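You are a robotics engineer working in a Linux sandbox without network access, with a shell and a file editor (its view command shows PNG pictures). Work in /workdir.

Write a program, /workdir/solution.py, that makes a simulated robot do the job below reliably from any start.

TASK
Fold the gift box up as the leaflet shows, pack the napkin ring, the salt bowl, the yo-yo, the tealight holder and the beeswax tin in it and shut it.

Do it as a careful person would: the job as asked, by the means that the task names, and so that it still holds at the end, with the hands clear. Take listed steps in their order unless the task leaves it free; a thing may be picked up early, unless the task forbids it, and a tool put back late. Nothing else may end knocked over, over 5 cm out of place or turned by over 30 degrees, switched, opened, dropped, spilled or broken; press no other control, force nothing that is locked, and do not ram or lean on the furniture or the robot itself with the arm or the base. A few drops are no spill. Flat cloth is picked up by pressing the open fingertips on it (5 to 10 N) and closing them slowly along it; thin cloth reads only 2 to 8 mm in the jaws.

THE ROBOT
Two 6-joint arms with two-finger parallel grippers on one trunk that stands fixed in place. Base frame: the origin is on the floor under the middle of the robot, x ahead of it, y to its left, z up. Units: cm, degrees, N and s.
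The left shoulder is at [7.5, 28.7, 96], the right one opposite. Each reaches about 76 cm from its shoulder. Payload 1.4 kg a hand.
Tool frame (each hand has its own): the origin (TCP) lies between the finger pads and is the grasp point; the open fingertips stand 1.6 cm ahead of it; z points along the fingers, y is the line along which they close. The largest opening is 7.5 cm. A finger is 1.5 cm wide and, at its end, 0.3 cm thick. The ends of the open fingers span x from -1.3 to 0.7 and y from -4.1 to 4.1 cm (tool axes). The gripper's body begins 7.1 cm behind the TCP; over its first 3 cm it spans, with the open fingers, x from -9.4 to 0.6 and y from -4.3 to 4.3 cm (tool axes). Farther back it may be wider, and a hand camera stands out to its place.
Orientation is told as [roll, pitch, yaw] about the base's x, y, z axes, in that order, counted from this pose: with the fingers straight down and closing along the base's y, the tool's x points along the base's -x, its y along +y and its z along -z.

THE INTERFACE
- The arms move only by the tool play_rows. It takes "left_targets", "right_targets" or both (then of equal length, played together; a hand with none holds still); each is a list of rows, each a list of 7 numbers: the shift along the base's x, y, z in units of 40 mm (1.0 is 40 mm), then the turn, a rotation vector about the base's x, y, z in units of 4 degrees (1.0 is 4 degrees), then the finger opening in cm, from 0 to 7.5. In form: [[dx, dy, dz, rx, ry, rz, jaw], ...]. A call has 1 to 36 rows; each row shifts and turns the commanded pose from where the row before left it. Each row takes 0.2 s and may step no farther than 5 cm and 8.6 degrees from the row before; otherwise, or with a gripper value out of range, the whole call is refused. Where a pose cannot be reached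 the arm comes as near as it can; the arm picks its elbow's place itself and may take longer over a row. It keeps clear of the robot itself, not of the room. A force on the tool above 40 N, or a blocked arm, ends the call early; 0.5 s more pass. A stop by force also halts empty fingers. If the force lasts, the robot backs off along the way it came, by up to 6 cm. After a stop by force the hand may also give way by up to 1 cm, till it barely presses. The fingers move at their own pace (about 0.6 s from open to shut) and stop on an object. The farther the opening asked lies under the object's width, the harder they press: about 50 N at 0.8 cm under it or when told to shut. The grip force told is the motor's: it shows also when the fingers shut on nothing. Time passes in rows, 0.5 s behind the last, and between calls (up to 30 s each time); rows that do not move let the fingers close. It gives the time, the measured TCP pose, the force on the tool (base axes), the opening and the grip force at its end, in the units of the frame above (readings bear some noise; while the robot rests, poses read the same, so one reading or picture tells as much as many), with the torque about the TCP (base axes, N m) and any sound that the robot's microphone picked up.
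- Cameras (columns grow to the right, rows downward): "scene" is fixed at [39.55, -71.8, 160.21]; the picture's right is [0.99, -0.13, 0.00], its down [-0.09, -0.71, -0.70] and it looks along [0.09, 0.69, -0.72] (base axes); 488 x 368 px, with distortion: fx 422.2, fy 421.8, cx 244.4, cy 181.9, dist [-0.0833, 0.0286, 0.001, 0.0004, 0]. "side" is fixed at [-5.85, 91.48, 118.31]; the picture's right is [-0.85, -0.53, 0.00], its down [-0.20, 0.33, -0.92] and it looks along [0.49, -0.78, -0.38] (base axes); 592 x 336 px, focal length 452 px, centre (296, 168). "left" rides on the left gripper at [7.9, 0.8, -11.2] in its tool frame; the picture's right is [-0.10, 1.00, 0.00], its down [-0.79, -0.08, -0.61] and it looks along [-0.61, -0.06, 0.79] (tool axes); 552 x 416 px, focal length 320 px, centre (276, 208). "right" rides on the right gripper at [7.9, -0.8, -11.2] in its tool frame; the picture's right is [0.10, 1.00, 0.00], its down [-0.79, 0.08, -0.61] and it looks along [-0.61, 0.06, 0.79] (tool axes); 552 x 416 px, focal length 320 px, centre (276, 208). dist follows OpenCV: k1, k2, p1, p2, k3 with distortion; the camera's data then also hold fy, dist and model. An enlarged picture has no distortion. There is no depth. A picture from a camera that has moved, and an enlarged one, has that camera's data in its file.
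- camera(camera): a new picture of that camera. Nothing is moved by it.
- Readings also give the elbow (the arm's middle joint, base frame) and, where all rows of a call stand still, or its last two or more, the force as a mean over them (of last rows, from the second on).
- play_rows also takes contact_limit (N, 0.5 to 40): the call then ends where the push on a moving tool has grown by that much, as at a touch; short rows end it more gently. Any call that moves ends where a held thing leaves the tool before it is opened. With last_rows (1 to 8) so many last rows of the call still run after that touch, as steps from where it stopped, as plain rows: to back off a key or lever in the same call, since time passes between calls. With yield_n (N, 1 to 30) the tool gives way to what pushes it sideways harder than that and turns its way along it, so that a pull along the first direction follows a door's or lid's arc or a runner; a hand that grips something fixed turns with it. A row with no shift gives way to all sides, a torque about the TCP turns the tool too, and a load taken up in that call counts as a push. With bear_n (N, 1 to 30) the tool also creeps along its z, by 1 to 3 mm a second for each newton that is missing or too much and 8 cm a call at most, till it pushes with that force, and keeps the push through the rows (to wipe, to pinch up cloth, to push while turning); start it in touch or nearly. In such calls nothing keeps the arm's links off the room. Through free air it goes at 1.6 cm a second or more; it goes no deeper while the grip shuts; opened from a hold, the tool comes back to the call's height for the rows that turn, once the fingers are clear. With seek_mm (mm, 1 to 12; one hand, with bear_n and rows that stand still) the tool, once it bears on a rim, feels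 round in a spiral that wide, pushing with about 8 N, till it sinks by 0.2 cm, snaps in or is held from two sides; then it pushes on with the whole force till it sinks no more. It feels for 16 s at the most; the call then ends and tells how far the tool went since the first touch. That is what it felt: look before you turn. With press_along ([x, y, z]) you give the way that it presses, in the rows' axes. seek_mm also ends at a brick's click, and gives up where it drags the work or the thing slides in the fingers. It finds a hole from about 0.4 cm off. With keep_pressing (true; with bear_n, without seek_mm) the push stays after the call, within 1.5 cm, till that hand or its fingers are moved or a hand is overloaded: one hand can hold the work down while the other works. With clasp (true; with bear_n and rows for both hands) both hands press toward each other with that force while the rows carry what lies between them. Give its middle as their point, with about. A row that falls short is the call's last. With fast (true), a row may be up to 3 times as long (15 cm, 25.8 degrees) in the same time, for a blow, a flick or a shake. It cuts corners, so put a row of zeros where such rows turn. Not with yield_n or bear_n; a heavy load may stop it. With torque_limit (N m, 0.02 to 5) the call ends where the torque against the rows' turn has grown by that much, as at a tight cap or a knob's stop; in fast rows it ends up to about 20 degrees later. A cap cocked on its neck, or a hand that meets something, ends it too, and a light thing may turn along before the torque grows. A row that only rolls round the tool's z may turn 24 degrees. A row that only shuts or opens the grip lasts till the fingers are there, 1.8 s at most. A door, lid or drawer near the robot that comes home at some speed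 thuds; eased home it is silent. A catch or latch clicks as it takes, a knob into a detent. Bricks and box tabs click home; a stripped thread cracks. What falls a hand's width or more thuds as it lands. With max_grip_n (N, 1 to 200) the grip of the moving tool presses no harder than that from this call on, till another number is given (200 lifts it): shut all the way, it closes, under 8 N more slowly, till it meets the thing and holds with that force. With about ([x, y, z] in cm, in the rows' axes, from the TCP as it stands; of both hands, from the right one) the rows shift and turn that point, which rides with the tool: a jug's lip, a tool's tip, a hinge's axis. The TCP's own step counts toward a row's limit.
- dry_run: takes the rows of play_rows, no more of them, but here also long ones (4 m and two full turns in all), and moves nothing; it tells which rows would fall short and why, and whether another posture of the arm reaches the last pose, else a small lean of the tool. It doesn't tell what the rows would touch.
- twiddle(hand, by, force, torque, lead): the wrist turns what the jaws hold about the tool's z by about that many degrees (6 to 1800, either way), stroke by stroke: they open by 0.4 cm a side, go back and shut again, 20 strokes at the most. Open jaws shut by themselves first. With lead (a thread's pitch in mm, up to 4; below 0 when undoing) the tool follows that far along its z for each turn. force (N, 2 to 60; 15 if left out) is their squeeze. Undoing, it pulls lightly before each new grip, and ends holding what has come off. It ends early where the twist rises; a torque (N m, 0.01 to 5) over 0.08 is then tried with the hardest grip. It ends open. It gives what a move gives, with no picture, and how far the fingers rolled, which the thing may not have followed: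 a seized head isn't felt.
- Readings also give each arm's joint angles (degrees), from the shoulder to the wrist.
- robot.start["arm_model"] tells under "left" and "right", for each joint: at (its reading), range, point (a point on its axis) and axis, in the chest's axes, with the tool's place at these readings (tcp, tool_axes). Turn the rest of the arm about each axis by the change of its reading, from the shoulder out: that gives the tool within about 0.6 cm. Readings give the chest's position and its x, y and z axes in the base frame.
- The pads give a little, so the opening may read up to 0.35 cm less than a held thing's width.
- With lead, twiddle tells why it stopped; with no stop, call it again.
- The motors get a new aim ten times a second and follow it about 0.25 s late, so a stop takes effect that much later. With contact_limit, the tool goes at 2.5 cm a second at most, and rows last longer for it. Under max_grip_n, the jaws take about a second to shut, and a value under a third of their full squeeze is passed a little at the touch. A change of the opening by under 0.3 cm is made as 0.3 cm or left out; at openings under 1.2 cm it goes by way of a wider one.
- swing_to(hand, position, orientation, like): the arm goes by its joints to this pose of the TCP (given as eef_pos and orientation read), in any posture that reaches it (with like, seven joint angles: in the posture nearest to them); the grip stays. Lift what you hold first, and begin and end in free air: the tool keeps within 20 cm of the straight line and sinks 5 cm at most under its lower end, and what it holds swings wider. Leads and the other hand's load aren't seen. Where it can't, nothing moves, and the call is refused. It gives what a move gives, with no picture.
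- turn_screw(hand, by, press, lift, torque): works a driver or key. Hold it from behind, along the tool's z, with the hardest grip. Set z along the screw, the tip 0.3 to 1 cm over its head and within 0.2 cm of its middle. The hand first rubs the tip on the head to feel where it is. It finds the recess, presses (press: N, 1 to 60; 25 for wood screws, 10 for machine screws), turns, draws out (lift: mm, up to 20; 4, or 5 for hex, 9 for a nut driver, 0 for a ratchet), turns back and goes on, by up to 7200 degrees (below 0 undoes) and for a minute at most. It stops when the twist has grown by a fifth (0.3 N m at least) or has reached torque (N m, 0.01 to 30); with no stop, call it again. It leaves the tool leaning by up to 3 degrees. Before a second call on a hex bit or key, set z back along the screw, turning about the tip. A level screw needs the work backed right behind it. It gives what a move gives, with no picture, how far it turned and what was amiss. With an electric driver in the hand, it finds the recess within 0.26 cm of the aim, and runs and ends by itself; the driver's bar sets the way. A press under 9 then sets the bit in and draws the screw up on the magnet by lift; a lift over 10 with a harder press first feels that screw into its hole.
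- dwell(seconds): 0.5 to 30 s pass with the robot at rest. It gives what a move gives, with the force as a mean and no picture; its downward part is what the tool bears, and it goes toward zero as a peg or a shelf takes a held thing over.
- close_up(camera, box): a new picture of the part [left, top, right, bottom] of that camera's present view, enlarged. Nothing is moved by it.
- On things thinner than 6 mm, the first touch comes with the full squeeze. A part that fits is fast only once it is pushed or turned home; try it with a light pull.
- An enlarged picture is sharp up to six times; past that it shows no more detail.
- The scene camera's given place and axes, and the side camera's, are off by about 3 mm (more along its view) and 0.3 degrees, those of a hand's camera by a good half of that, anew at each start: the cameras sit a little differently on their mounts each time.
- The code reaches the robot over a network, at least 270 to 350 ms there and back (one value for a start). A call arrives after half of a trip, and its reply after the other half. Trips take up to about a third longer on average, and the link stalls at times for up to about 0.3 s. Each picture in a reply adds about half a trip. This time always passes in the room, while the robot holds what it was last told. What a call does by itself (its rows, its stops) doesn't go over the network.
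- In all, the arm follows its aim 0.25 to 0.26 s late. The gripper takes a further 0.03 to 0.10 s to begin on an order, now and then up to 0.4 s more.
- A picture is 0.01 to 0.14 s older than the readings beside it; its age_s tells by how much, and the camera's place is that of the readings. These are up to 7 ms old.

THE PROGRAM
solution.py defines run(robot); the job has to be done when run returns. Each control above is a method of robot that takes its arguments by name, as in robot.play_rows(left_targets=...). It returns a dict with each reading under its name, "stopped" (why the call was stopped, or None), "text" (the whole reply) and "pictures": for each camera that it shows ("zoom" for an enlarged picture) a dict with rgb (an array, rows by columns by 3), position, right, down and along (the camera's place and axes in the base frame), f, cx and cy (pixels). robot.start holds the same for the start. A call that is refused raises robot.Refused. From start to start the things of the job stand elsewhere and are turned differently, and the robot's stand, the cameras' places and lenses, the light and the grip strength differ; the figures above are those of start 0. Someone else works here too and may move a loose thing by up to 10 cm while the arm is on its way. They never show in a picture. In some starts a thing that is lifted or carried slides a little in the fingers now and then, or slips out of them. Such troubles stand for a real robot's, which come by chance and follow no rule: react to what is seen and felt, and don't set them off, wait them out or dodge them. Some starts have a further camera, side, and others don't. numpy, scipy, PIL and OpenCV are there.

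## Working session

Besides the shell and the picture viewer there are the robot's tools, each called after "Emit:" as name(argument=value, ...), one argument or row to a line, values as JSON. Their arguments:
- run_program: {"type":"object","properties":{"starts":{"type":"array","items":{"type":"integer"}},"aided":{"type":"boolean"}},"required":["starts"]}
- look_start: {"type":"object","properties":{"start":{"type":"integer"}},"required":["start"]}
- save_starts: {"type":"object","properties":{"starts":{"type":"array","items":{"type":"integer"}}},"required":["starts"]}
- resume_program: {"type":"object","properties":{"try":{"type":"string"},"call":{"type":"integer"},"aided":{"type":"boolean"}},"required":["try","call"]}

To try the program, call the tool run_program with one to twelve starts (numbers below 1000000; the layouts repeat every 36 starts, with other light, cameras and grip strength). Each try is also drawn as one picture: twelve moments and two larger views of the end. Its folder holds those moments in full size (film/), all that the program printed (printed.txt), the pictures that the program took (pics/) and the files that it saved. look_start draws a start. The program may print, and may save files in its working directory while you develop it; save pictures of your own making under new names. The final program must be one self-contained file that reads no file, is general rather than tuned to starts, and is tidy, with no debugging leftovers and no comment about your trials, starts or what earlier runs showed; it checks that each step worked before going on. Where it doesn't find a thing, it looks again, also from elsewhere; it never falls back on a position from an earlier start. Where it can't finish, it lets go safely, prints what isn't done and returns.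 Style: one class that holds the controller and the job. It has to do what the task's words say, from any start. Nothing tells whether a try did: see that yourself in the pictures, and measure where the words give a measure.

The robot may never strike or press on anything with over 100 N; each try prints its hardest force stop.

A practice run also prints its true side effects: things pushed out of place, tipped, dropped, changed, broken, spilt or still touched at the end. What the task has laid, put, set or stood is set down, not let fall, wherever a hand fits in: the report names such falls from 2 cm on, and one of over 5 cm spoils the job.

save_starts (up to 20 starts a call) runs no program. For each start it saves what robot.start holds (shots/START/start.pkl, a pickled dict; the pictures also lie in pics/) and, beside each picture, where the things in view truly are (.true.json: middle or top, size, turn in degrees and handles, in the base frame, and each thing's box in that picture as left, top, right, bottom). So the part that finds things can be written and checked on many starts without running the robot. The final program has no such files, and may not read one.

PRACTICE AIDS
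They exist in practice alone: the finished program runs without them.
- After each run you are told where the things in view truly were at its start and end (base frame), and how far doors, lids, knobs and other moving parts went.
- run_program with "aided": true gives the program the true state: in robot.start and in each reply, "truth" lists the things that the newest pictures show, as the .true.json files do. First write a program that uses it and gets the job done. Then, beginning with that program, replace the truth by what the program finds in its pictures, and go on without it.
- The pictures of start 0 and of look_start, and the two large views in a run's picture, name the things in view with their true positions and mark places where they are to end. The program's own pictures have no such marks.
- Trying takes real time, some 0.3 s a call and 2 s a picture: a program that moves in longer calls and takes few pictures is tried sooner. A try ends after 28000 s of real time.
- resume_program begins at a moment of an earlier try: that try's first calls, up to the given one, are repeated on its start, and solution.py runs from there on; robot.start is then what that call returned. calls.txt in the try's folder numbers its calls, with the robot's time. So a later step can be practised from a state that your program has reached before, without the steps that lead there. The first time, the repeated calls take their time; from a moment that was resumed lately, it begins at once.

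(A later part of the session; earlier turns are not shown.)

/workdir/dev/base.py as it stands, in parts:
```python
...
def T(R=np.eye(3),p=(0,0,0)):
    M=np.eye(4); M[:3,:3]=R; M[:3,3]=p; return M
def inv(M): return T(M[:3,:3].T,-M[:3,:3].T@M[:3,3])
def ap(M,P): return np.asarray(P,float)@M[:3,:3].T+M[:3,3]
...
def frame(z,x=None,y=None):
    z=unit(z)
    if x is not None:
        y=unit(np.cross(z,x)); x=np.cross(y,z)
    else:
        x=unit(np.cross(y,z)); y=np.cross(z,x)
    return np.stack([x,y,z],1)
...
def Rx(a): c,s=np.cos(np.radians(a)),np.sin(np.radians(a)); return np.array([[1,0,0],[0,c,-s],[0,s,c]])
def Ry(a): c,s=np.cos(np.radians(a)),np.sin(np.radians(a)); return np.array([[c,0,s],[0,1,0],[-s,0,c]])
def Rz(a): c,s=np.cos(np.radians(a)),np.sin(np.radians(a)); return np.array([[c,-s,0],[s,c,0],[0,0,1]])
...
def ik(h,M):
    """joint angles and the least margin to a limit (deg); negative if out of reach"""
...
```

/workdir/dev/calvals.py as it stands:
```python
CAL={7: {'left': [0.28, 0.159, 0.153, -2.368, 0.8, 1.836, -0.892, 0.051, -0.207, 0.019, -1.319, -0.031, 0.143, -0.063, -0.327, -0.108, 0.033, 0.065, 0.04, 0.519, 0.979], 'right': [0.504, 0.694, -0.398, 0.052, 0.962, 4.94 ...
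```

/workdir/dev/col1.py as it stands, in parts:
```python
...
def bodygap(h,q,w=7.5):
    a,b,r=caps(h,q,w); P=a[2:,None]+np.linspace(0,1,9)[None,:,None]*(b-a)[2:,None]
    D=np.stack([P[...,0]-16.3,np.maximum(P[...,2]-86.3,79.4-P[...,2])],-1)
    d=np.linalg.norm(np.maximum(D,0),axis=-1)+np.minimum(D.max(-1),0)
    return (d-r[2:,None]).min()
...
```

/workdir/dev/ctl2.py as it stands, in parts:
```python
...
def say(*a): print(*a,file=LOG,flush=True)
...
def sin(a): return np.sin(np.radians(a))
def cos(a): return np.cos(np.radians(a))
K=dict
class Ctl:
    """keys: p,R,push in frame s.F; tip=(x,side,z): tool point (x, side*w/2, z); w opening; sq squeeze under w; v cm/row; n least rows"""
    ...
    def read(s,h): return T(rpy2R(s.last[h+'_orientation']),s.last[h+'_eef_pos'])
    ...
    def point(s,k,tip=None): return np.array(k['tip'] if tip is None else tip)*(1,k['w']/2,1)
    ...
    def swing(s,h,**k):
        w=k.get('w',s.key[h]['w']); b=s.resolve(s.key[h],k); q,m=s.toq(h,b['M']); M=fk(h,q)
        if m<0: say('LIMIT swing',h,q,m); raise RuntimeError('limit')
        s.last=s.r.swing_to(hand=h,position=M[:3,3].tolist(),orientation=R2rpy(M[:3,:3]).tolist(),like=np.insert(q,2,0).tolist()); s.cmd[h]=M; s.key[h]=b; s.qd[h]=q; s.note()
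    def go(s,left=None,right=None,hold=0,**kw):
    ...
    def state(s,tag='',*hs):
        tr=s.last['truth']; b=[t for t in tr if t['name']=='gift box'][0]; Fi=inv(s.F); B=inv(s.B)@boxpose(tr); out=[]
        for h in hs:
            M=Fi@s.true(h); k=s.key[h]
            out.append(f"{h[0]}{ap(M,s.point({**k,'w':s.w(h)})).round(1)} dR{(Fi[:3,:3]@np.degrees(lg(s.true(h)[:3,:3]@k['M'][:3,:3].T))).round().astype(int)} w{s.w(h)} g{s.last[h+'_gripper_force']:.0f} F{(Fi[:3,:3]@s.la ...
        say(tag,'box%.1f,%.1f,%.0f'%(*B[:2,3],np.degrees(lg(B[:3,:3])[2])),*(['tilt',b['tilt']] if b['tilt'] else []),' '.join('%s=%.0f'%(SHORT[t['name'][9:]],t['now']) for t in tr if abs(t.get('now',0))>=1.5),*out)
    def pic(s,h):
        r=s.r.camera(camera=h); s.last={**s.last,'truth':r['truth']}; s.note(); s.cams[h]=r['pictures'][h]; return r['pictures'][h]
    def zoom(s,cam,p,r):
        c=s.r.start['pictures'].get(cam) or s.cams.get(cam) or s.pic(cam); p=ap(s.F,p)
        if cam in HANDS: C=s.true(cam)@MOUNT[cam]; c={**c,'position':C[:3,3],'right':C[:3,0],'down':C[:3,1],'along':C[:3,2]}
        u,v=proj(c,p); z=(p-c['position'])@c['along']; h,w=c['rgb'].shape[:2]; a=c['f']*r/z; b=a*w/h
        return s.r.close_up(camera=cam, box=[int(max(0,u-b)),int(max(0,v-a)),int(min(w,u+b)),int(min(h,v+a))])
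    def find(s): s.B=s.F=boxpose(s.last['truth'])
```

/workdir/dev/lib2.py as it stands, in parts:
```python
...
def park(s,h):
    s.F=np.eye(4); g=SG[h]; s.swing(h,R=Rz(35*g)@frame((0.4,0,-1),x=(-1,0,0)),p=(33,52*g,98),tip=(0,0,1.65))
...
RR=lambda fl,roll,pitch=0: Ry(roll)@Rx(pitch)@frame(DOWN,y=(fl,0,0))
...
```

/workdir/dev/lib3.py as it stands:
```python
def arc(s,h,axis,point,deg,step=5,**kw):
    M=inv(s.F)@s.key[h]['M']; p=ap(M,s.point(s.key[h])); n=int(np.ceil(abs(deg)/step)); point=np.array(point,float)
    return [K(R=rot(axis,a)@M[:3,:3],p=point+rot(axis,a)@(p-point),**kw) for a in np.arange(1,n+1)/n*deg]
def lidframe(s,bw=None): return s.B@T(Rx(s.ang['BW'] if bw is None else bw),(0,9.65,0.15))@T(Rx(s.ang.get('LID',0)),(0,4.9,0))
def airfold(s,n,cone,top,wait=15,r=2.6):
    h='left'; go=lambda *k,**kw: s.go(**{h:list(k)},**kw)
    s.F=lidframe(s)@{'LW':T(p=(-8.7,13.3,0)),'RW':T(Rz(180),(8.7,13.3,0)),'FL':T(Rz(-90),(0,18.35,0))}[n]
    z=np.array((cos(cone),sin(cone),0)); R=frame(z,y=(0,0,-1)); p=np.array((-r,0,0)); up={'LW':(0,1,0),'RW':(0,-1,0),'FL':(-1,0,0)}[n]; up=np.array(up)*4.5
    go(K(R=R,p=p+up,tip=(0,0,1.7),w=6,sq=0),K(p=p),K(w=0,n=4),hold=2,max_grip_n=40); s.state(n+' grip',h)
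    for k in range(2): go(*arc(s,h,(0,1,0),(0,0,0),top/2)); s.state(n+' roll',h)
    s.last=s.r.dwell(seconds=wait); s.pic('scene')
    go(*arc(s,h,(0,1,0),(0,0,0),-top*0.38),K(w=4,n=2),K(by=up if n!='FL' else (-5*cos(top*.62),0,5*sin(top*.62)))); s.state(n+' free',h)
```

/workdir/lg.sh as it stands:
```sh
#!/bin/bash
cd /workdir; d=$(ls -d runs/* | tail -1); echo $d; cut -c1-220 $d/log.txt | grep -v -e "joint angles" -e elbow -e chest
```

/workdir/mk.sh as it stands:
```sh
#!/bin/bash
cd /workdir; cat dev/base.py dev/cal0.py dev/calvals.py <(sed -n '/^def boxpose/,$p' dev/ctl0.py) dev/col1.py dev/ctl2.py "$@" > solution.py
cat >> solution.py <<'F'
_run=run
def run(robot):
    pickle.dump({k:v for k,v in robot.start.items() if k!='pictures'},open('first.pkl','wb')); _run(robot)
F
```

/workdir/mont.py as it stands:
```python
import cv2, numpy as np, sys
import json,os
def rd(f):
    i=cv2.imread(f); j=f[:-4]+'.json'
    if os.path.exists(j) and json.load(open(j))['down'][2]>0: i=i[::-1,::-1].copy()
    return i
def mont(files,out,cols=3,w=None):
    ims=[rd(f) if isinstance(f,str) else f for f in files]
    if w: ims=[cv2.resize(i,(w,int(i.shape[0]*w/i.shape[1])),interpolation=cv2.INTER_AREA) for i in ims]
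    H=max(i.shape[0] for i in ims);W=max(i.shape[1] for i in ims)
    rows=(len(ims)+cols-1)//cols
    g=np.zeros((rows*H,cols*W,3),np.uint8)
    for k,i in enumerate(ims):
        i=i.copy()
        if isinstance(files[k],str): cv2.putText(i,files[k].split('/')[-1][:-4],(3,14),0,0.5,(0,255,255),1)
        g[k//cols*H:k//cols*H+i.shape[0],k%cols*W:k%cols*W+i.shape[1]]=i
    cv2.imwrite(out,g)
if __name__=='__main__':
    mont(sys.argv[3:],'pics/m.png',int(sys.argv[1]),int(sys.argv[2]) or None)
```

```bash
cd /workdir && ./lg.sh; ls runs/051*/pics/*.png
```

```text
runs/051_start7
grip box-0.0,-0.2,-1 tilt 1 LS=92 WT=90 FW=89 LBE=92 RS=89 RBE=90 l[-9.3 -2.2  3. ] dR[0 0 0] w0.24 g33 F[ 1 -1  8]
45 box0.0,3.0,0 tilt 35 LS=91 WT=90 FW=89 LBE=92 BW=32 RS=89 RBE=90 LID=2 l[-9.2  2.8  9.4] dR[1 0 0] w0.24 g32 F[-1 -1  3]
90 box0.1,9.0,1 tilt 78 LS=91 WT=90 FW=89 LBE=91 BW=78 RS=89 RBE=89 l[-9.2 11.2 12.4] dR[-1  0  0] w0.24 g32 F[-1  0  8]
held box0.1,9.0,1 tilt 78 LS=91 WT=90 FW=89 LBE=91 BW=78 RS=89 RBE=89 l[-9.2 11.1 12.4] dR[-1  0  0] w0.24 g32 F[-1  1  8]
down box0.0,0.8,-0 tilt 4 LS=91 WT=90 FW=89 LBE=91 BW=30 RS=89 RBE=89 l[-9.3 -1.7  3.4] dR[1 0 0] w0.27 g33 F[-1  3  5]
free box0.9,1.0,1 LID=-2 LBE=91 BW=27 RBE=89 LS=91 RS=89
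   TIGHT joint/body/table/arms [19.9 -2.8  5.7 29.1] 
   > left hand out of reach, approached as far as the arm can: row 11 (row 11: the arm would meet the robot's body; short by 1.6 cm and 6.0 degrees)
LW grip box0.0,-0.1,0 FW=90 WT=91 LS=91 RS=89 LID=-2 LBE=91 RBE=89 l[-2.1  4.7  1.5] dR[6 0 1] w5.83 g0 F[ 0 -1  0]
   TIGHT joint/body/table/arms [22.  -1.4  7.8 30.9] 
LW roll box0.0,-0.1,0 FW=90 WT=91 LS=91 RS=89 LID=-2 LBE=91 RBE=89 l[-1.   5.   3.5] dR[ 4 -1 -4] w0.0 g28 F[ 0 -1 -1]
LW roll box0.0,-0.1,0 FW=90 WT=91 LS=91 RS=89 LID=-2 LBE=91 RBE=89 l[1.2 4.8 3.7] dR[-1  0 -6] w0.0 g27 F[-3  0  0]
LW free box0.0,-0.1,0 FW=90 WT=91 LS=91 RS=89 LID=-2 LBE=91 RBE=89 l[-0.5  9.3  3.7] dR[ 3  0 -5] w4.0 g0 F[-1 -2  0]
LIMIT left 0 [-33.31  86.57  13.76 109.93  27.3  -39.83] -30.1528560239517
runs/051_start7/pics/192_scene.png
runs/051_start7/pics/195_scene.png
runs/051_start7/pics/203_scene.png
```

```bash
cd /workdir && cat > dev/f7.py <<'E'
def run(robot):
    s=Ctl(robot,CAL[7]); park(s,'right'); s.find(); h='left'; go=lambda *k,**kw: s.go(**{h:list(k)},**kw)
    R=RR(1,0,22)
    s.swing(h,R=R,p=(-9.15,-0.5,8),tip=(0,0,1.7)); go(K(w=4,sq=0),K(p=(-9.15,-0.5,2)),K(w=0,n=3),hold=2,max_grip_n=40); s.state('grip',h)
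    go(*arc(s,h,(-1,0,0),(0,9.65,0.15),45,push=(0,0,-1))); s.state('45',h)
    go(*arc(s,h,(-1,0,0),(0,9.65,0.15),45,push=(0,0,-3))); s.state('90',h)
    go(*arc(s,h,(-1,0,0),(0,9.65,0.15),5,push=(0,2,-5))); s.state('95',h)
    s.last=robot.dwell(seconds=20); s.state('held',h)
    go(*arc(s,h,(-1,0,0),(0,9.65,0.15),-95,push=(0,0,0))); s.state('down',h)
    go(K(w=4,n=2),K(by=(0,0,7)),K(p=(-6,8,25),R=Rz(90)@RR(1,0,-45)),K(p=(-6,20,31))); s.pic('scene'); s.state('free')
    s.find(); s.swing('right',R=Rz(90)@RR(1,0),p=(0,-9.3,8),tip=(0,0,1.55)); s.go(right=[K(w=4,sq=0),K(p=(0,-9.3,1.2)),K(w=0,n=3),K(push=(0,0,-6))],max_grip_n=40)
    s.go(right=arc(s,'right',(1,0,0),(0,-9.8,0),15)); s.pic('scene'); s.state('tilted','right'); say([t for t in s.last['truth'] if 'lid' in t['name'] or 'back wall' in t['name']])
E
./mk.sh dev/lib2.py dev/lib3.py dev/f7.py && python3 mock.py 7 50; grep TIGHT /tmp/mock/log.txt
```

```text
90 box0.0,0.0,0 WT=88 IW=91 FW=89 RFE=90 LFE=90 RS=89 LS=91 RBE=90 LBE=92 l[-9.2 12.   9.5] dR[ 2  0 -1] w0.0 g0 F[-1  1  0]
LIMIT left 0 [ -15.98   28.2   128.92   62.65   25.48 -132.92] -14.91587543076102
45 box0.0,0.0,0 WT=88 IW=91 FW=89 RFE=90 LFE=90 RS=89 LS=91 RBE=90 LBE
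   TIGHT joint/body/table/arms [ 0.1  8.3  5.8 36.9] [ -12.   20.  133
    go(*arc(s,h,(-1,0,0),(0,9.65,0.15),5,push=(0,2,-5))); s.state('95',h)
    ~~^^^^^^^^^^^^^^^^^^^^^^^^^^^^^^^^^^^^^^^^^^^^^^^^^^
  File "/workdir/solution.py", line 264, in <lambda>
    s=Ctl(robot,CAL[7]); park(s,'right'); s.find(); h='left'; go=lambda *k,**kw: s.go(**{h:list(k)},**kw)
                                                                                 ~~~~^^^^^^^^^^^^^^^^^^^^
  File "/workdir/solution.py", line 163, in go
    if m<-8: say('LIMIT',h,j,q,m); raise RuntimeError('limit')
                                   ^^^^^^^^^^^^^^^^^^^^^^^^^^^
RuntimeError: limit

   TIGHT joint/body/table/arms [ 0.1  8.3  5.8 36.9] [ -12.   20.  133.   54.   26. -118.]
```

Emit:
resume_program(
  try="049_start7",
  call=141,
  aided=true,
)

```text
start 7: the program crashed; ended at 411 s after 5 calls; force stops 0; side effects: gift box left side is still touched; picture: runs/052_start7/film.png
truly, at the start (base frame, cm): gift box middle [42.7, 7.7, 74.1], turned 23.0 degrees; napkin ring middle [27.1, -15.5, 75.2], turned 51.0 degrees; gift box inside top [42.7, 7.9, 74.3], turned 23.0 degrees; salt bowl middle [35.4, -21.7, 75.2], turned -157.0 degrees; yo-yo middle [56.1, -23.1, 75.2], turned 11.0 degrees; tealight holder middle [25.9, -23.5, 75.2], turned -94.0 degrees; beeswax tin middle [42.2, -41.3, 75.0], turned 75.0 degrees; gift box left side middle [32.1, 3.1, 74.1], turned to 0.0 degrees (shut 90.0, open 0.0); gift box left front ear middle [37.0, -8.1, 74.1], turned to -0.0 degrees (shut 90.0, open 0.0); gift box left back ear middle [27.3, 14.2, 74.1], turned to 0.0 degrees (shut 90.0, open 0.0); gift box front wall middle [47.6, -3.4, 74.1], turned to -0.0 degrees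 (shut 90.0, open 0.0); gift box back wall middle [37.9, 18.8, 74.1], turned to -0.0 degrees (shut 90.0, open 0.0); gift box wall top middle [48.7, -6.0, 74.1], turned to -0.0 degrees (shut 90.0, open 0.0); gift box inner wall middle [49.8, -8.5, 74.1], turned to 0.0 degrees (shut 90.0, open 0.0); gift box left lid wing middle [23.5, 25.6, 74.1], turned to 0.0 degrees (shut 90.0, open 0.0); gift box right side middle [53.4, 12.3, 74.1], turned to 0.0 degrees (shut 90.0, open 0.0)
truly, at the end (base frame, cm): gift box middle [38.4, 18.0, 83.8], turned 2.0 degrees; napkin ring middle [27.1, -15.5, 75.2], turned 51.0 degrees; gift box inside top [38.4, 18.2, 83.6], turned 2.0 degrees; salt bowl middle [35.4, -21.7, 75.2], turned -157.0 degrees; yo-yo middle [56.1, -23.1, 75.2], turned 11.0 degrees; tealight holder middle [25.9, -23.5, 75.2], turned -94.0 degrees; beeswax tin middle [42.2, -41.3, 75.0], turned 75.0 degrees; gift box left side middle [29.2, 20.2, 83.9], turned to 90.6 degrees (shut 90.0, open 0.0); gift box left back ear middle [32.0, 20.8, 74.7], turned to 91.0 degrees (shut 90.0, open 0.0); gift box wall top middle [38.3, 22.3, 93.4], turned to 89.2 degrees (shut 90.0, open 0.0); gift box front wall middle [38.4, 19.9, 93.6], turned to 89.4 degrees (shut 90.0, open 0.0); gift box back wall middle [38.3, 21.1, 74.1], turned to 86.3 degrees (shut 90.0, open 0.0); gift box left lid wing middle [27.3, 32.7, 74.2], turned to 0.3 degrees (shut 90.0, open 0.0); gift box lid middle [37.9, 32.7, 74.1], turned to -0.0 degrees (shut 90.0, open 0.0); gift box right side middle [47.5, 20.8, 83.9], turned to 89.1 degrees (shut 90.0, open 0.0); gift box right back ear middle [44.8, 21.3, 74.6], turned to 89.3 degrees (shut 90.0, open 0.0)
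truly, parts that move: gift box left side turns from 90 (shut) to 0 (open) degrees: 0 at the start, 0 to 91.1 on the way, 90.6 at the end; gift box left front ear turns from 90 (shut) to 0 (open) degrees: -0 at the start, -0 to -0 on the way, -0 at the end; gift box left back ear turns from 90 (shut) to 0 (open) degrees: 0 at the start, 0 to 92.2 on the way, 91 at the end; gift box front wall turns from 90 (shut) to 0 (open) degrees: -0 at the start, -0 to 89.4 on the way, 89.4 at the end; gift box back wall turns from 90 (shut) to 0 (open) degrees: -0 at the start, -0.1 to 86.3 on the way, 86.3 at the end; gift box wall top turns from 90 (shut) to 0 (open) degrees: -0 at the start, -0 to 89.2 on the way, 89.2 at the end; gift box inner wall turns from 90 (shut) to 0 (open) degrees: 0 at the start, 0 to 0 on the way, 0 at the end; gift box left lid wing turns from 90 (shut) to 0 (open) degrees: 0 at the start, 0 to 0.3 on the way, 0.3 at the end
Traceback (most recent call last):
  File "solution.py", line 277, in run
    pickle.dump({k:v for k,v in robot.start.items() if k!='pictures'},open('first.pkl','wb')); _run(robot)
                                                                                               ~~~~^^^^^^^
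  File "solution.py", line 269, in run
    go(*arc(s,h,(-1,0,0),(0,9.65,0.15),5,push=(0,2,-5))); s.state('95',h)
    ~~^^^^^^^^^^^^^^^^^^^^^^^^^^^^^^^^^^^^^^^^^^^^^^^^^^
  File "solution.py", line 264, in <lambda>
    s=Ctl(robot,CAL[7]); park(s,'right'); s.find(); h='left'; go=lambda *k,**kw: s.go(**{h:list(k)},**kw)
                                                                                 ~~~~^^^^^^^^^^^^^^^^^^^^
  File "solution.py", line 163, in go
    if m<-8: say('LIMIT',h,j,q,m); raise RuntimeError('limit')
                                   ^^^^^^^^^^^^^^^^^^^^^^^^^^^
RuntimeError: limit
```

```bash
cd /workdir && ./lg.sh; tail -1 runs/052*/calls.txt; python3 mont.py 2 600 runs/052*/pics/*scene.png
```

```text
runs/052_start7
grip box0.0,-0.1,-0 LS=91 LBE=92 WT=89 FW=89 RS=89 RBE=90 l[-9.2 -0.6  2.4] dR[0 0 0] w0.24 g34 F[0 0 4]
45 box0.1,3.2,0 tilt 43 LS=91 LBE=91 WT=89 FW=89 BW=42 RS=89 RBE=90 l[-9.1  4.3  8.8] dR[1 0 0] w0.24 g34 F[ 1 -1  3]
   TIGHT joint/body/table/arms [ 0.3  8.3  5.8 36.9] [ -12.   20.  133.   53.   26. -118.]
90 box0.1,9.5,1 tilt 86 LS=91 LBE=91 WT=89 FW=89 BW=86 RS=89 RBE=89 l[-9.2 11.6 10.5] dR[0 0 0] w0.24 g34 F[-2  0  6]
LIMIT left 0 [ -15.99   28.1   129.04   62.46   25.43 -132.72] -14.721035791479238
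146 411.0 s play_rows[ WARN:0@0.010] global loadsave.cpp:275 findDecoder imread_('runs/052*/pics/*scene.png'): can't open/read file: check file path/integrity
Traceback (most recent call last):
  File "/workdir/mont.py", line 19, in <module>
    mont(sys.argv[3:],'pics/m.png',int(sys.argv[1]),int(sys.argv[2]) or None)
    ~~~~^^^^^^^^^^^^^^^^^^^^^^^^^^^^^^^^^^^^^^^^^^^^^^^^^^^^^^^^^^^^^^^^^^^^^
  File "/workdir/mont.py", line 9, in mont
    if w: ims=[cv2.resize(i,(w,int(i.shape[0]*w/i.shape[1])),interpolation=cv2.INTER_AREA) for i in ims]
                                   ^^^^^^^
AttributeError: 'NoneType' object has no attribute 'shape'
```

View /workdir/pics/m.png

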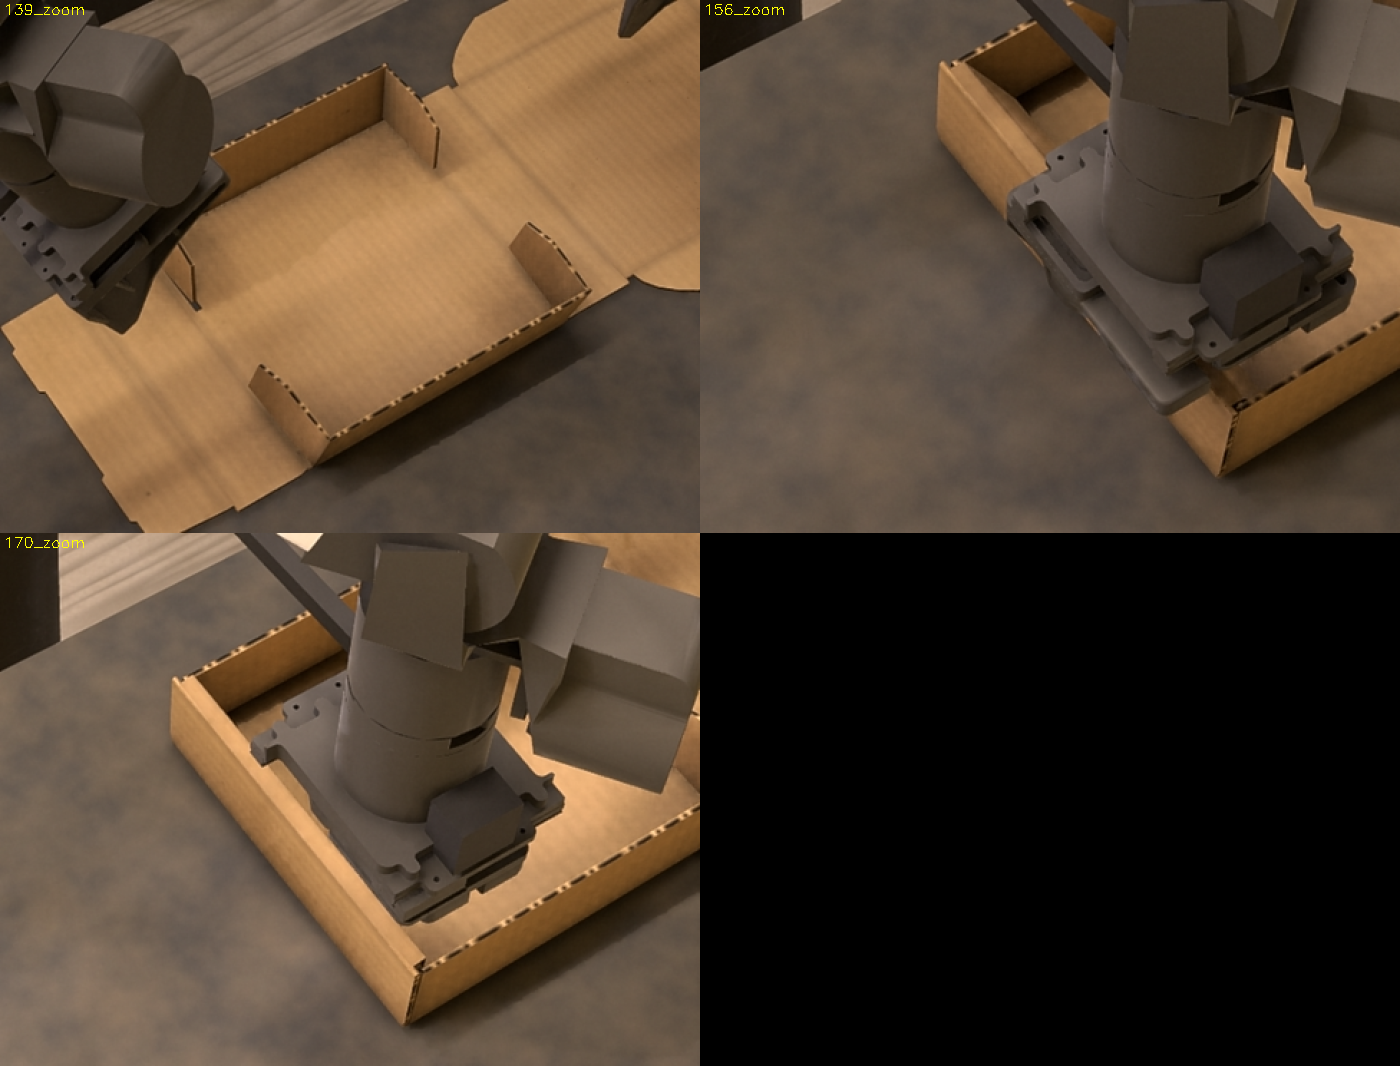

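```bash
cd /workdir && sed -i "/s.state('95',h)/d; s/,-95,push/,-90,push/" dev/f7.py && ./mk.sh dev/lib2.py dev/lib3.py dev/f7.py && python3 mock.py 7 50; grep TIGHT /tmp/mock/log.txt
```

```text
45 box0.0,0.0,0 WT=88 IW=91 FW=89 RFE=90 LFE=90 RS=89 LS=91 RBE=90 LBE
   TIGHT joint/body/table/arms [ 0.1  8.3  5.8 36.9] [ -12.   20.  133
mock ok 13 calls
   TIGHT joint/body/table/arms [ 0.1  8.3  5.8 36.9] [ -12.   20.  133.   54.   26. -118.]
```

Emit:
resume_program(
  try="049_start7",
  call=141,
  aided=true,
)

```text
start 7: the program ran to its end; ended at 453 s after 13 calls; force stops 0; side effects: gift box front is still touched; gift box inner is still touched; picture: runs/053_start7/film.png
truly, at the start (base frame, cm): gift box middle [42.7, 7.7, 74.1], turned 23.0 degrees; napkin ring middle [27.1, -15.5, 75.2], turned 51.0 degrees; gift box inside top [42.7, 7.9, 74.3], turned 23.0 degrees; salt bowl middle [35.4, -21.7, 75.2], turned -157.0 degrees; yo-yo middle [56.1, -23.1, 75.2], turned 11.0 degrees; tealight holder middle [25.9, -23.5, 75.2], turned -94.0 degrees; beeswax tin middle [42.2, -41.3, 75.0], turned 75.0 degrees; gift box left side middle [32.1, 3.1, 74.1], turned to 0.0 degrees (shut 90.0, open 0.0); gift box left front ear middle [37.0, -8.1, 74.1], turned to -0.0 degrees (shut 90.0, open 0.0); gift box left back ear middle [27.3, 14.2, 74.1], turned to 0.0 degrees (shut 90.0, open 0.0); gift box front wall middle [47.6, -3.4, 74.1], turned to -0.0 degrees (shut 90.0, open 0.0); gift box back wall middle [37.9, 18.8, 74.1], turned to -0.0 degrees (shut 90.0, open 0.0); gift box wall top middle [48.7, -6.0, 74.1], turned to -0.0 degrees (shut 90.0, open 0.0); gift box inner wall middle [49.8, -8.5, 74.1], turned to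 0.0 degrees (shut 90.0, open 0.0); gift box left lid wing middle [23.5, 25.6, 74.1], turned to 0.0 degrees (shut 90.0, open 0.0); gift box right side middle [53.4, 12.3, 74.1], turned to 0.0 degrees (shut 90.0, open 0.0)
truly, at the end (base frame, cm): gift box middle [38.5, 8.2, 76.6], turned 1.0 degrees; napkin ring middle [27.1, -15.5, 75.2], turned 51.0 degrees; gift box inside top [38.5, 8.3, 76.8], turned 1.0 degrees; salt bowl middle [35.4, -21.7, 75.2], turned -157.0 degrees; yo-yo middle [56.1, -23.1, 75.2], turned 11.0 degrees; tealight holder middle [25.9, -23.5, 75.2], turned -94.0 degrees; beeswax tin middle [42.2, -41.3, 75.0], turned 75.0 degrees; gift box front wall middle [38.7, -1.8, 76.5], turned to 89.5 degrees (shut 90.0, open 0.0); gift box inner wall middle [38.7, -1.2, 76.7], turned to 91.3 degrees (shut 90.0, open 0.0); gift box wall top middle [38.7, -2.1, 79.0], turned to 89.3 degrees (shut 90.0, open 0.0); gift box left side middle [29.4, 7.4, 79.0], turned to 90.5 degrees (shut 90.0, open 0.0); gift box lid flap middle [38.0, 35.2, 97.0], turned to 0.0 degrees (shut 90.0, open 0.0); gift box right side middle [47.7, 7.8, 79.0], turned to 89.1 degrees (shut 90.0, open 0.0); gift box left lid wing middle [27.5, 27.3, 89.3], turned to 0.3 degrees (shut 90.0, open 0.0); gift box lid middle [38.1, 27.3, 89.1], turned to -1.7 degrees (shut 90.0, open 0.0); gift box left back ear middle [32.0, 16.4, 81.2], turned to 90.9 degrees (shut 90.0, open 0.0)
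truly, parts that move: gift box left side turns from 90 (shut) to 0 (open) degrees: 0 at the start, 0 to 91.1 on the way, 90.5 at the end; gift box left front ear turns from 90 (shut) to 0 (open) degrees: -0 at the start, -0 to -0 on the way, -0 at the end; gift box left back ear turns from 90 (shut) to 0 (open) degrees: 0 at the start, 0 to 92.2 on the way, 90.9 at the end; gift box front wall turns from 90 (shut) to 0 (open) degrees: -0 at the start, -0 to 89.6 on the way, 89.5 at the end; gift box back wall turns from 90 (shut) to 0 (open) degrees: -0 at the start, -0.1 to 86.3 on the way, 32.6 at the end; gift box wall top turns from 90 (shut) to 0 (open) degrees: -0 at the start, -0 to 89.4 on the way, 89.3 at the end; gift box inner wall turns from 90 (shut) to 0 (open) degrees: 0 at the start, 0 to 91.3 on the way, 91.3 at the end; gift box left lid wing turns from 90 (shut) to 0 (open) degrees: 0 at the start, 0 to 0.3 on the way, 0.3 at the end
```

```bash
cd /workdir && ./lg.sh; tail -1 runs/053*/calls.txt; python3 mont.py 2 600 runs/053*/pics/*scene.png
```

```text
runs/053_start7
grip box0.0,-0.1,-0 LS=91 LBE=92 WT=89 FW=89 RS=89 RBE=90 l[-9.2 -0.6  2.4] dR[0 0 0] w0.24 g34 F[0 0 4]
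45 box0.1,3.2,0 tilt 43 LS=91 LBE=91 WT=89 FW=89 BW=42 RS=89 RBE=90 l[-9.1  4.3  8.8] dR[1 0 0] w0.24 g34 F[ 1 -1  3]
   TIGHT joint/body/table/arms [ 0.3  8.3  5.8 36.9] [ -12.   20.  133.   53.   26. -118.]
90 box0.1,9.5,1 tilt 86 LS=91 LBE=91 WT=89 FW=89 BW=86 RS=89 RBE=89 l[-9.2 11.6 10.5] dR[0 0 0] w0.24 g34 F[-2  0  6]
held box0.1,9.5,1 tilt 86 LS=91 LBE=91 WT=89 FW=89 BW=86 RS=89 RBE=89 l[-9.2 11.6 10.5] dR[0 0 0] w0.24 g33 F[0 1 6]
down box0.1,0.2,-0 tilt 2 LS=91 LBE=91 WT=89 FW=89 BW=33 RS=89 RBE=89 l[-9.2 -0.5  2.6] dR[0 0 0] w0.24 g34 F[0 0 1]
free box0.1,0.2,-0 LID=-2 LBE=91 BW=33 RBE=89 LS=91 RS=89
tilted box-0.0,-0.4,0 tilt 15 FW=90 WT=89 LS=90 RS=89 LID=-2 LBE=91 RBE=89 r[-0.  -9.7  1. ] dR[0 0 0] w0.86 g39 F[2 1 5]
[{'name': 'gift box lid flap', 'centre': [38.0, 35.2, 97.0], 'handles': [[37.9, 36.1, 97.9]], 'moves': 'turns', 'axis': [1.0, 0.02, 0.0], 'pivot': [38.0, 33.8, 95.6], 'now': 0.0, 'shut_open': [90.0, 0.0]}, {'name': 'gift
154 452.6 s camera
```

View /workdir/pics/m.png

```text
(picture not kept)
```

```bash
cd /workdir
python3 - <<'E'
s=open('/workdir/dev/lib3.py').read()
s=s.replace("def lidframe(s,bw=None): return s.B@T(Rx(s.ang['BW'] if bw is None else bw),(0,9.65,0.15))@T(Rx(s.ang.get('LID',0)),(0,4.9,0))","def lidframe(s): return T(Rz(1.1)@Rx(46),(38,33.8,95.6))@T(p=(0,-18.35,0))")
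open('/workdir/dev/lib3.py','w').write(s)
E
cat > dev/f8.py <<'E'
def run(robot):
    s=Ctl(robot,CAL[7]); h='left'; go=lambda *k,**kw: s.go(**{h:list(k)},**kw)
    airfold(s,'LW',-55,120)
    s.F=lidframe(s); R=frame((0.6,-0.8,0),y=(0,0,-1)); go(K(p=(-10,24,0),R=R),K(p=(8,24,0)))
    airfold(s,'RW',103,80); s.F=lidframe(s); go(K(p=(11,19,0),R=frame((0.3,-0.8,0),y=(0,0,-1))),K(p=(8,24,0),R=R)); airfold(s,'FL',40,120,r=1.8)
E
./mk.sh dev/lib2.py dev/lib3.py dev/f8.py && python3 mock.py 7 50; grep TIGHT /tmp/mock/log.txt
```

```text
RW roll box0.0,0.0,0 WT=88 IW=91 FW=89 RFE=90 LFE=90 RS=89 LS=91 RBE=90 LBE=92 l[-2.6 -0.1  2. ] dR[-2  5  4] w0.0 g0 F[ 1  0 -1]
LIMIT left 8 [-19.11  50.99  41.83  99.8   35.41 -70.75] -11.797294274210827
LW roll box0.0,0.0,0 WT=88 IW=91 FW=89 RFE=90 LFE=90 RS=89 LS=91 RBE=9
   TIGHT joint/body/table/arms [ 1.1 14.1 14.6 12.2] [-13.  12. 103.  
--
LW free box0.0,0.0,0 WT=88 IW=91 FW=89 RFE=90 LFE=90 RS=89 LS=91 RBE=9
   TIGHT joint/body/table/arms [ 1.1 22.8 14.6 18.9] [-21.  51.  45.  
--
RW roll box0.0,0.0,0 WT=88 IW=91 FW=89 RFE=90 LFE=90 RS=89 LS=91 RBE=9
   TIGHT joint/body/table/arms [-6.4 25.1 14.6 18.3] [ -15.   45.   60
    go(*arc(s,h,(0,1,0),(0,0,0),-top*0.38),K(w=4,n=2),K(by=up if n!='FL' else (-5*cos(top*.62),0,5*sin(top*.62)))); s.state(n+' free',h)
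    ~~^^^^^^^^^^^^^^^^^^^^^^^^^^^^^^^^^^^^^^^^^^^^^^^^^^^^^^^^^^^^^^^^^^^^^^^^^^^^^^^^^^^^^^^^^^^^^^^^^^^^^^^^^^^^
  File "/workdir/solution.py", line 256, in <lambda>
    h='left'; go=lambda *k,**kw: s.go(**{h:list(k)},**kw)
                                 ~~~~^^^^^^^^^^^^^^^^^^^^
  File "/workdir/solution.py", line 163, in go
    if m<-8: say('LIMIT',h,j,q,m); raise RuntimeError('limit')
                                   ^^^^^^^^^^^^^^^^^^^^^^^^^^^
RuntimeError: limit

   TIGHT joint/body/table/arms [ 1.1 14.1 14.6 12.2] [-13.  12. 103.  87.  81.  99.]
   TIGHT joint/body/table/arms [ 1.1 22.8 14.6 18.9] [-21.  51.  45.  87.  44. -16.]
   TIGHT joint/body/table/arms [-6.4 25.1 14.6 18.3] [ -15.   45.   60.   88.   34. -103.]
```

```bash
cd /workdir && cat > dev/b3.py <<'E'
exec(open('/workdir/dev/base.py').read()); exec(open('/workdir/dev/col1.py').read())
import sys,itertools
def pose(H,th,cone,up=0,r=2.6):
    z=np.array((np.cos(np.radians(cone)),np.sin(np.radians(cone)),0)); R=frame(z,y=(0,0,-1))
    return H@T(Ry(th))@T(R,np.array((-r,up,0))-1.65*z)
def mg(M):
    q,m=ik('left',M); return min(m,bodygap('left',q,4)*4) if m>0 else m
for x in (35,42):
  for y in (8,):
   for n in ('LW','RW'):
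    for bw in (40,50,60,70):
      out=[]
      for yaw in (-20,-10,0,10,20,30,40):
        Lid=T(Rz(yaw),(x,y-9.8,74))@T(Rx(bw-31))@T(Rx(31),(0,19.45,0.15))@T(p=(0,4.9,0))
        H,cs,up=(Lid@T(p=(-8.7,13.3,0)),(-60,-50,-40),4.5) if n=='LW' else (Lid@T(Rz(180),(8.7,13.3,0)),(100,90,80,70),-4.5)
        best=(0,0)
        for c in cs:
            if mg(pose(H,0,c,up))<5: continue
            th=0
            while th<170 and mg(pose(H,th,c))>5 and mg(pose(H,th*.62,c,up))>5: th+=10
            best=max(best,(th-10,c))
        out.append('%4d/%-4d'%best)
      print(x,y,n,bw,*out)
E
python3 dev/b3.py
```

```text
35 8 LW 40  110/-40   120/-60   130/-60   140/-60     0/0       0/0       0/0   
35 8 LW 50  100/-40   100/-40   100/-50     0/0       0/0       0/0       0/0   
35 8 LW 60   80/-40    80/-40    80/-60    60/-60     0/0       0/0       0/0   
35 8 LW 70   70/-40    60/-50    40/-50    20/-60     0/0       0/0       0/0   
35 8 RW 40    0/0       0/0       0/0      80/100   100/90    120/80    140/80  
35 8 RW 50    0/0       0/0       0/0     100/100   120/90    130/90    160/80  
35 8 RW 60    0/0       0/0       0/0      90/100   120/100   150/90    160/100 
35 8 RW 70    0/0       0/0       0/0       0/0       0/0     160/100   160/100 
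42 8 LW 40  100/-40   100/-40   120/-60   140/-60   120/-60     0/0       0/0   
42 8 LW 50   90/-40    90/-40   100/-50   110/-60    80/-60     0/0       0/0   
42 8 LW 60   80/-40    80/-40    80/-50    80/-60    50/-60    10/-60     0/0   
42 8 LW 70   70/-40    60/-40    50/-40    40/-50    20/-60     0/0       0/0   
42 8 RW 40    0/0       0/0       0/0      80/100   110/90    130/80    160/70  
42 8 RW 50    0/0       0/0       0/0      80/100   120/90    150/80    160/80  
42 8 RW 60    0/0       0/0       0/0       0/0     130/100   150/90    160/100 
42 8 RW 70    0/0       0/0       0/0       0/0       0/0     140/100   160/100 
```

```bash
cd /workdir && python3 - <<'E'
s=open('/workdir/dev/lib3.py').read()
s=s.replace("def lidframe(s): return T(Rz(1.1)@Rx(46),(38,33.8,95.6))@T(p=(0,-18.35,0))","""def lidframe(s): return s.lid
def turn(s,yaw,tilt=0):
    s.F=s.E; G=T(Rz(yaw)@Rx(tilt)); M=G@inv(s.E)@s.key['right']['M']; s.go(right=K(R=M[:3,:3],p=ap(M,s.point(s.key['right'])),deg=3,push=(0,0,-6)))
    s.lid=s.E@G@inv(s.E)@s.lid; s.E=s.E@T(Rz(yaw))""")
s=s.replace("s.last=s.r.dwell(seconds=wait); s.pic('scene')","s.last=s.r.dwell(seconds=wait); s.zoom('scene',(4,0,0),16); s.pic(h); s.state('held')").replace("s.state(n+' free',h)","s.pic(h); s.state(n+' free',h)")
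open('/workdir/dev/lib3.py','w').write(s)
E
cat > dev/f8.py <<'E'
def run(robot):
    s=Ctl(robot,CAL[7]); h='left'; go=lambda *k,**kw: s.go(**{h:list(k)},**kw); s.jaw['right']=s.key['right']['w']=0
    s.lid=T(Rz(1.1)@Rx(46),(38,33.8,95.6))@T(p=(0,-18.35,0)); s.E=T(Rz(1.1),(38.7,-1.2,74))
    turn(s,8,-5); airfold(s,'LW',-55,115)
    s.F=lidframe(s); R=frame((0.5,-0.8,0),y=(0,0,-1)); go(K(p=(-10,24,0),R=R),K(p=(0,24,2))); turn(s,20,5); s.F=lidframe(s); go(K(p=(8,24,0),R=frame((0.2,-0.8,0),y=(0,0,-1))))
    airfold(s,'RW',90,115); s.F=lidframe(s); go(K(p=(11,19,0),R=frame((0.1,-0.8,0),y=(0,0,-1))),K(p=(8,24,0),R=R)); turn(s,-15); airfold(s,'FL',40,120,r=1.8)
E
./mk.sh dev/lib2.py dev/lib3.py dev/f8.py && python3 mock.py 7 50; grep TIGHT /tmp/mock/log.txt
```

```text
FL roll box0.0,0.0,0 WT=88 IW=91 FW=89 RFE=90 LFE=90 RS=89 LS=91 RBE=9
   TIGHT joint/body/table/arms [ 2.3 11.6 14.6 -1.4] 
--
held box0.0,0.0,0 WT=88 IW=91 FW=89 RFE=90 LFE=90 RS=89 LS=91 RBE=90 L
   TIGHT joint/body/table/arms [ 9.2 11.9 14.6  0.3] 
mock ok 30 calls
   TIGHT joint/body/table/arms [ 2.3 11.6 14.6 -1.4] 
   TIGHT joint/body/table/arms [ 9.2 11.9 14.6  0.3] 
```

```bash
cd /workdir && sed -i "s/airfold(s,'FL',40,120,r=1.8)/airfold(s,'FL',50,110,r=1.8)/" dev/f8.py && ./mk.sh dev/lib2.py dev/lib3.py dev/f8.py && python3 mock.py 7 50
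```

```text
mock ok 30 calls
```

Emit:
resume_program(
  try="053_start7",
  call=154,
  aided=true,
)

```text
start 7: the program crashed; ended at 498 s after 14 calls; force stops 0; side effects: gift box front is still touched; gift box inner is still touched; picture: runs/054_start7/film.png
truly, at the start (base frame, cm): gift box middle [42.7, 7.7, 74.1], turned 23.0 degrees; napkin ring middle [27.1, -15.5, 75.2], turned 51.0 degrees; gift box inside top [42.7, 7.9, 74.3], turned 23.0 degrees; salt bowl middle [35.4, -21.7, 75.2], turned -157.0 degrees; yo-yo middle [56.1, -23.1, 75.2], turned 11.0 degrees; tealight holder middle [25.9, -23.5, 75.2], turned -94.0 degrees; beeswax tin middle [42.2, -41.3, 75.0], turned 75.0 degrees; gift box left side middle [32.1, 3.1, 74.1], turned to 0.0 degrees (shut 90.0, open 0.0); gift box left front ear middle [37.0, -8.1, 74.1], turned to -0.0 degrees (shut 90.0, open 0.0); gift box left back ear middle [27.3, 14.2, 74.1], turned to 0.0 degrees (shut 90.0, open 0.0); gift box front wall middle [47.6, -3.4, 74.1], turned to -0.0 degrees (shut 90.0, open 0.0); gift box back wall middle [37.9, 18.8, 74.1], turned to -0.0 degrees (shut 90.0, open 0.0); gift box wall top middle [48.7, -6.0, 74.1], turned to -0.0 degrees (shut 90.0, open 0.0); gift box inner wall middle [49.8, -8.5, 74.1], turned to 0.0 degrees (shut 90.0, open 0.0); gift box left lid wing middle [23.5, 25.6, 74.1], turned to 0.0 degrees (shut 90.0, open 0.0); gift box right side middle [53.4, 12.3, 74.1], turned to 0.0 degrees (shut 90.0, open 0.0)
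truly, at the end (base frame, cm): gift box middle [34.6, 6.1, 76.3], turned 26.0 degrees; napkin ring middle [27.1, -15.5, 75.2], turned 51.0 degrees; gift box inside top [34.6, 6.3, 76.5], turned 26.0 degrees; salt bowl middle [35.4, -21.7, 75.2], turned -157.0 degrees; yo-yo middle [56.1, -23.1, 75.2], turned 11.0 degrees; tealight holder middle [25.9, -23.5, 75.2], turned -94.0 degrees; beeswax tin middle [42.2, -41.3, 75.0], turned 75.0 degrees; gift box front wall middle [39.0, -2.8, 76.6], turned to 89.5 degrees (shut 90.0, open 0.0); gift box wall top middle [39.2, -3.0, 79.1], turned to 89.7 degrees (shut 90.0, open 0.0); gift box lid flap middle [23.0, 30.1, 96.9], turned to -0.2 degrees (shut 90.0, open 0.0); gift box right lid wing middle [35.8, 28.0, 89.0], turned to 0.1 degrees (shut 90.0, open 0.0); gift box lid middle [26.4, 23.1, 88.9], turned to -3.0 degrees (shut 90.0, open 0.0); gift box left side middle [26.7, 1.6, 78.8], turned to 90.5 degrees (shut 90.0, open 0.0); gift box right side middle [43.1, 9.7, 78.7], turned to 89.2 degrees (shut 90.0, open 0.0); gift box left back ear middle [25.2, 11.0, 80.8], turned to 90.9 degrees (shut 90.0, open 0.0); gift box right back ear middle [36.7, 16.7, 80.8], turned to 89.2 degrees (shut 90.0, open 0.0)
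truly, parts that move: gift box left side turns from 90 (shut) to 0 (open) degrees: 0 at the start, 0 to 91.1 on the way, 90.5 at the end; gift box left front ear turns from 90 (shut) to 0 (open) degrees: -0 at the start, -0 to -0 on the way, -0 at the end; gift box left back ear turns from 90 (shut) to 0 (open) degrees: 0 at the start, 0 to 92.2 on the way, 90.9 at the end; gift box front wall turns from 90 (shut) to 0 (open) degrees: -0 at the start, -0 to 89.6 on the way, 89.5 at the end; gift box back wall turns from 90 (shut) to 0 (open) degrees: -0 at the start, -0.1 to 86.3 on the way, 32.6 at the end; gift box wall top turns from 90 (shut) to 0 (open) degrees: -0 at the start, -0 to 89.7 on the way, 89.7 at the end; gift box inner wall turns from 90 (shut) to 0 (open) degrees: 0 at the start, 0 to 0 on the way, 0 at the end; gift box left lid wing turns from 90 (shut) to 0 (open) degrees: 0 at the start, 0 to 0.3 on the way, 0.3 at the end
Traceback (most recent call last):
  File "solution.py", line 274, in run
    pickle.dump({k:v for k,v in robot.start.items() if k!='pictures'},open('first.pkl','wb')); _run(robot)
                                                                                               ~~~~^^^^^^^
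  File "solution.py", line 271, in run
    airfold(s,'RW',90,115); s.F=lidframe(s); go(K(p=(11,19,0),R=frame((0.1,-0.8,0),y=(0,0,-1))),K(p=(8,24,0),R=R)); turn(s,-15); airfold(s,'FL',50,110,r=1.8)
    ~~~~~~~^^^^^^^^^^^^^^^
  File "solution.py", line 263, in airfold
    for k in range(2): go(*arc(s,h,(0,1,0),(0,0,0),top/2)); s.state(n+' roll',h)
                       ~~^^^^^^^^^^^^^^^^^^^^^^^^^^^^^^^^^
  File "solution.py", line 259, in <lambda>
    h='left'; go=lambda *k,**kw: s.go(**{h:list(k)},**kw)
                                 ~~~~^^^^^^^^^^^^^^^^^^^^
  File "solution.py", line 163, in go
    if m<-8: say('LIMIT',h,j,q,m); raise RuntimeError('limit')
                                   ^^^^^^^^^^^^^^^^^^^^^^^^^^^
RuntimeError: limit
```

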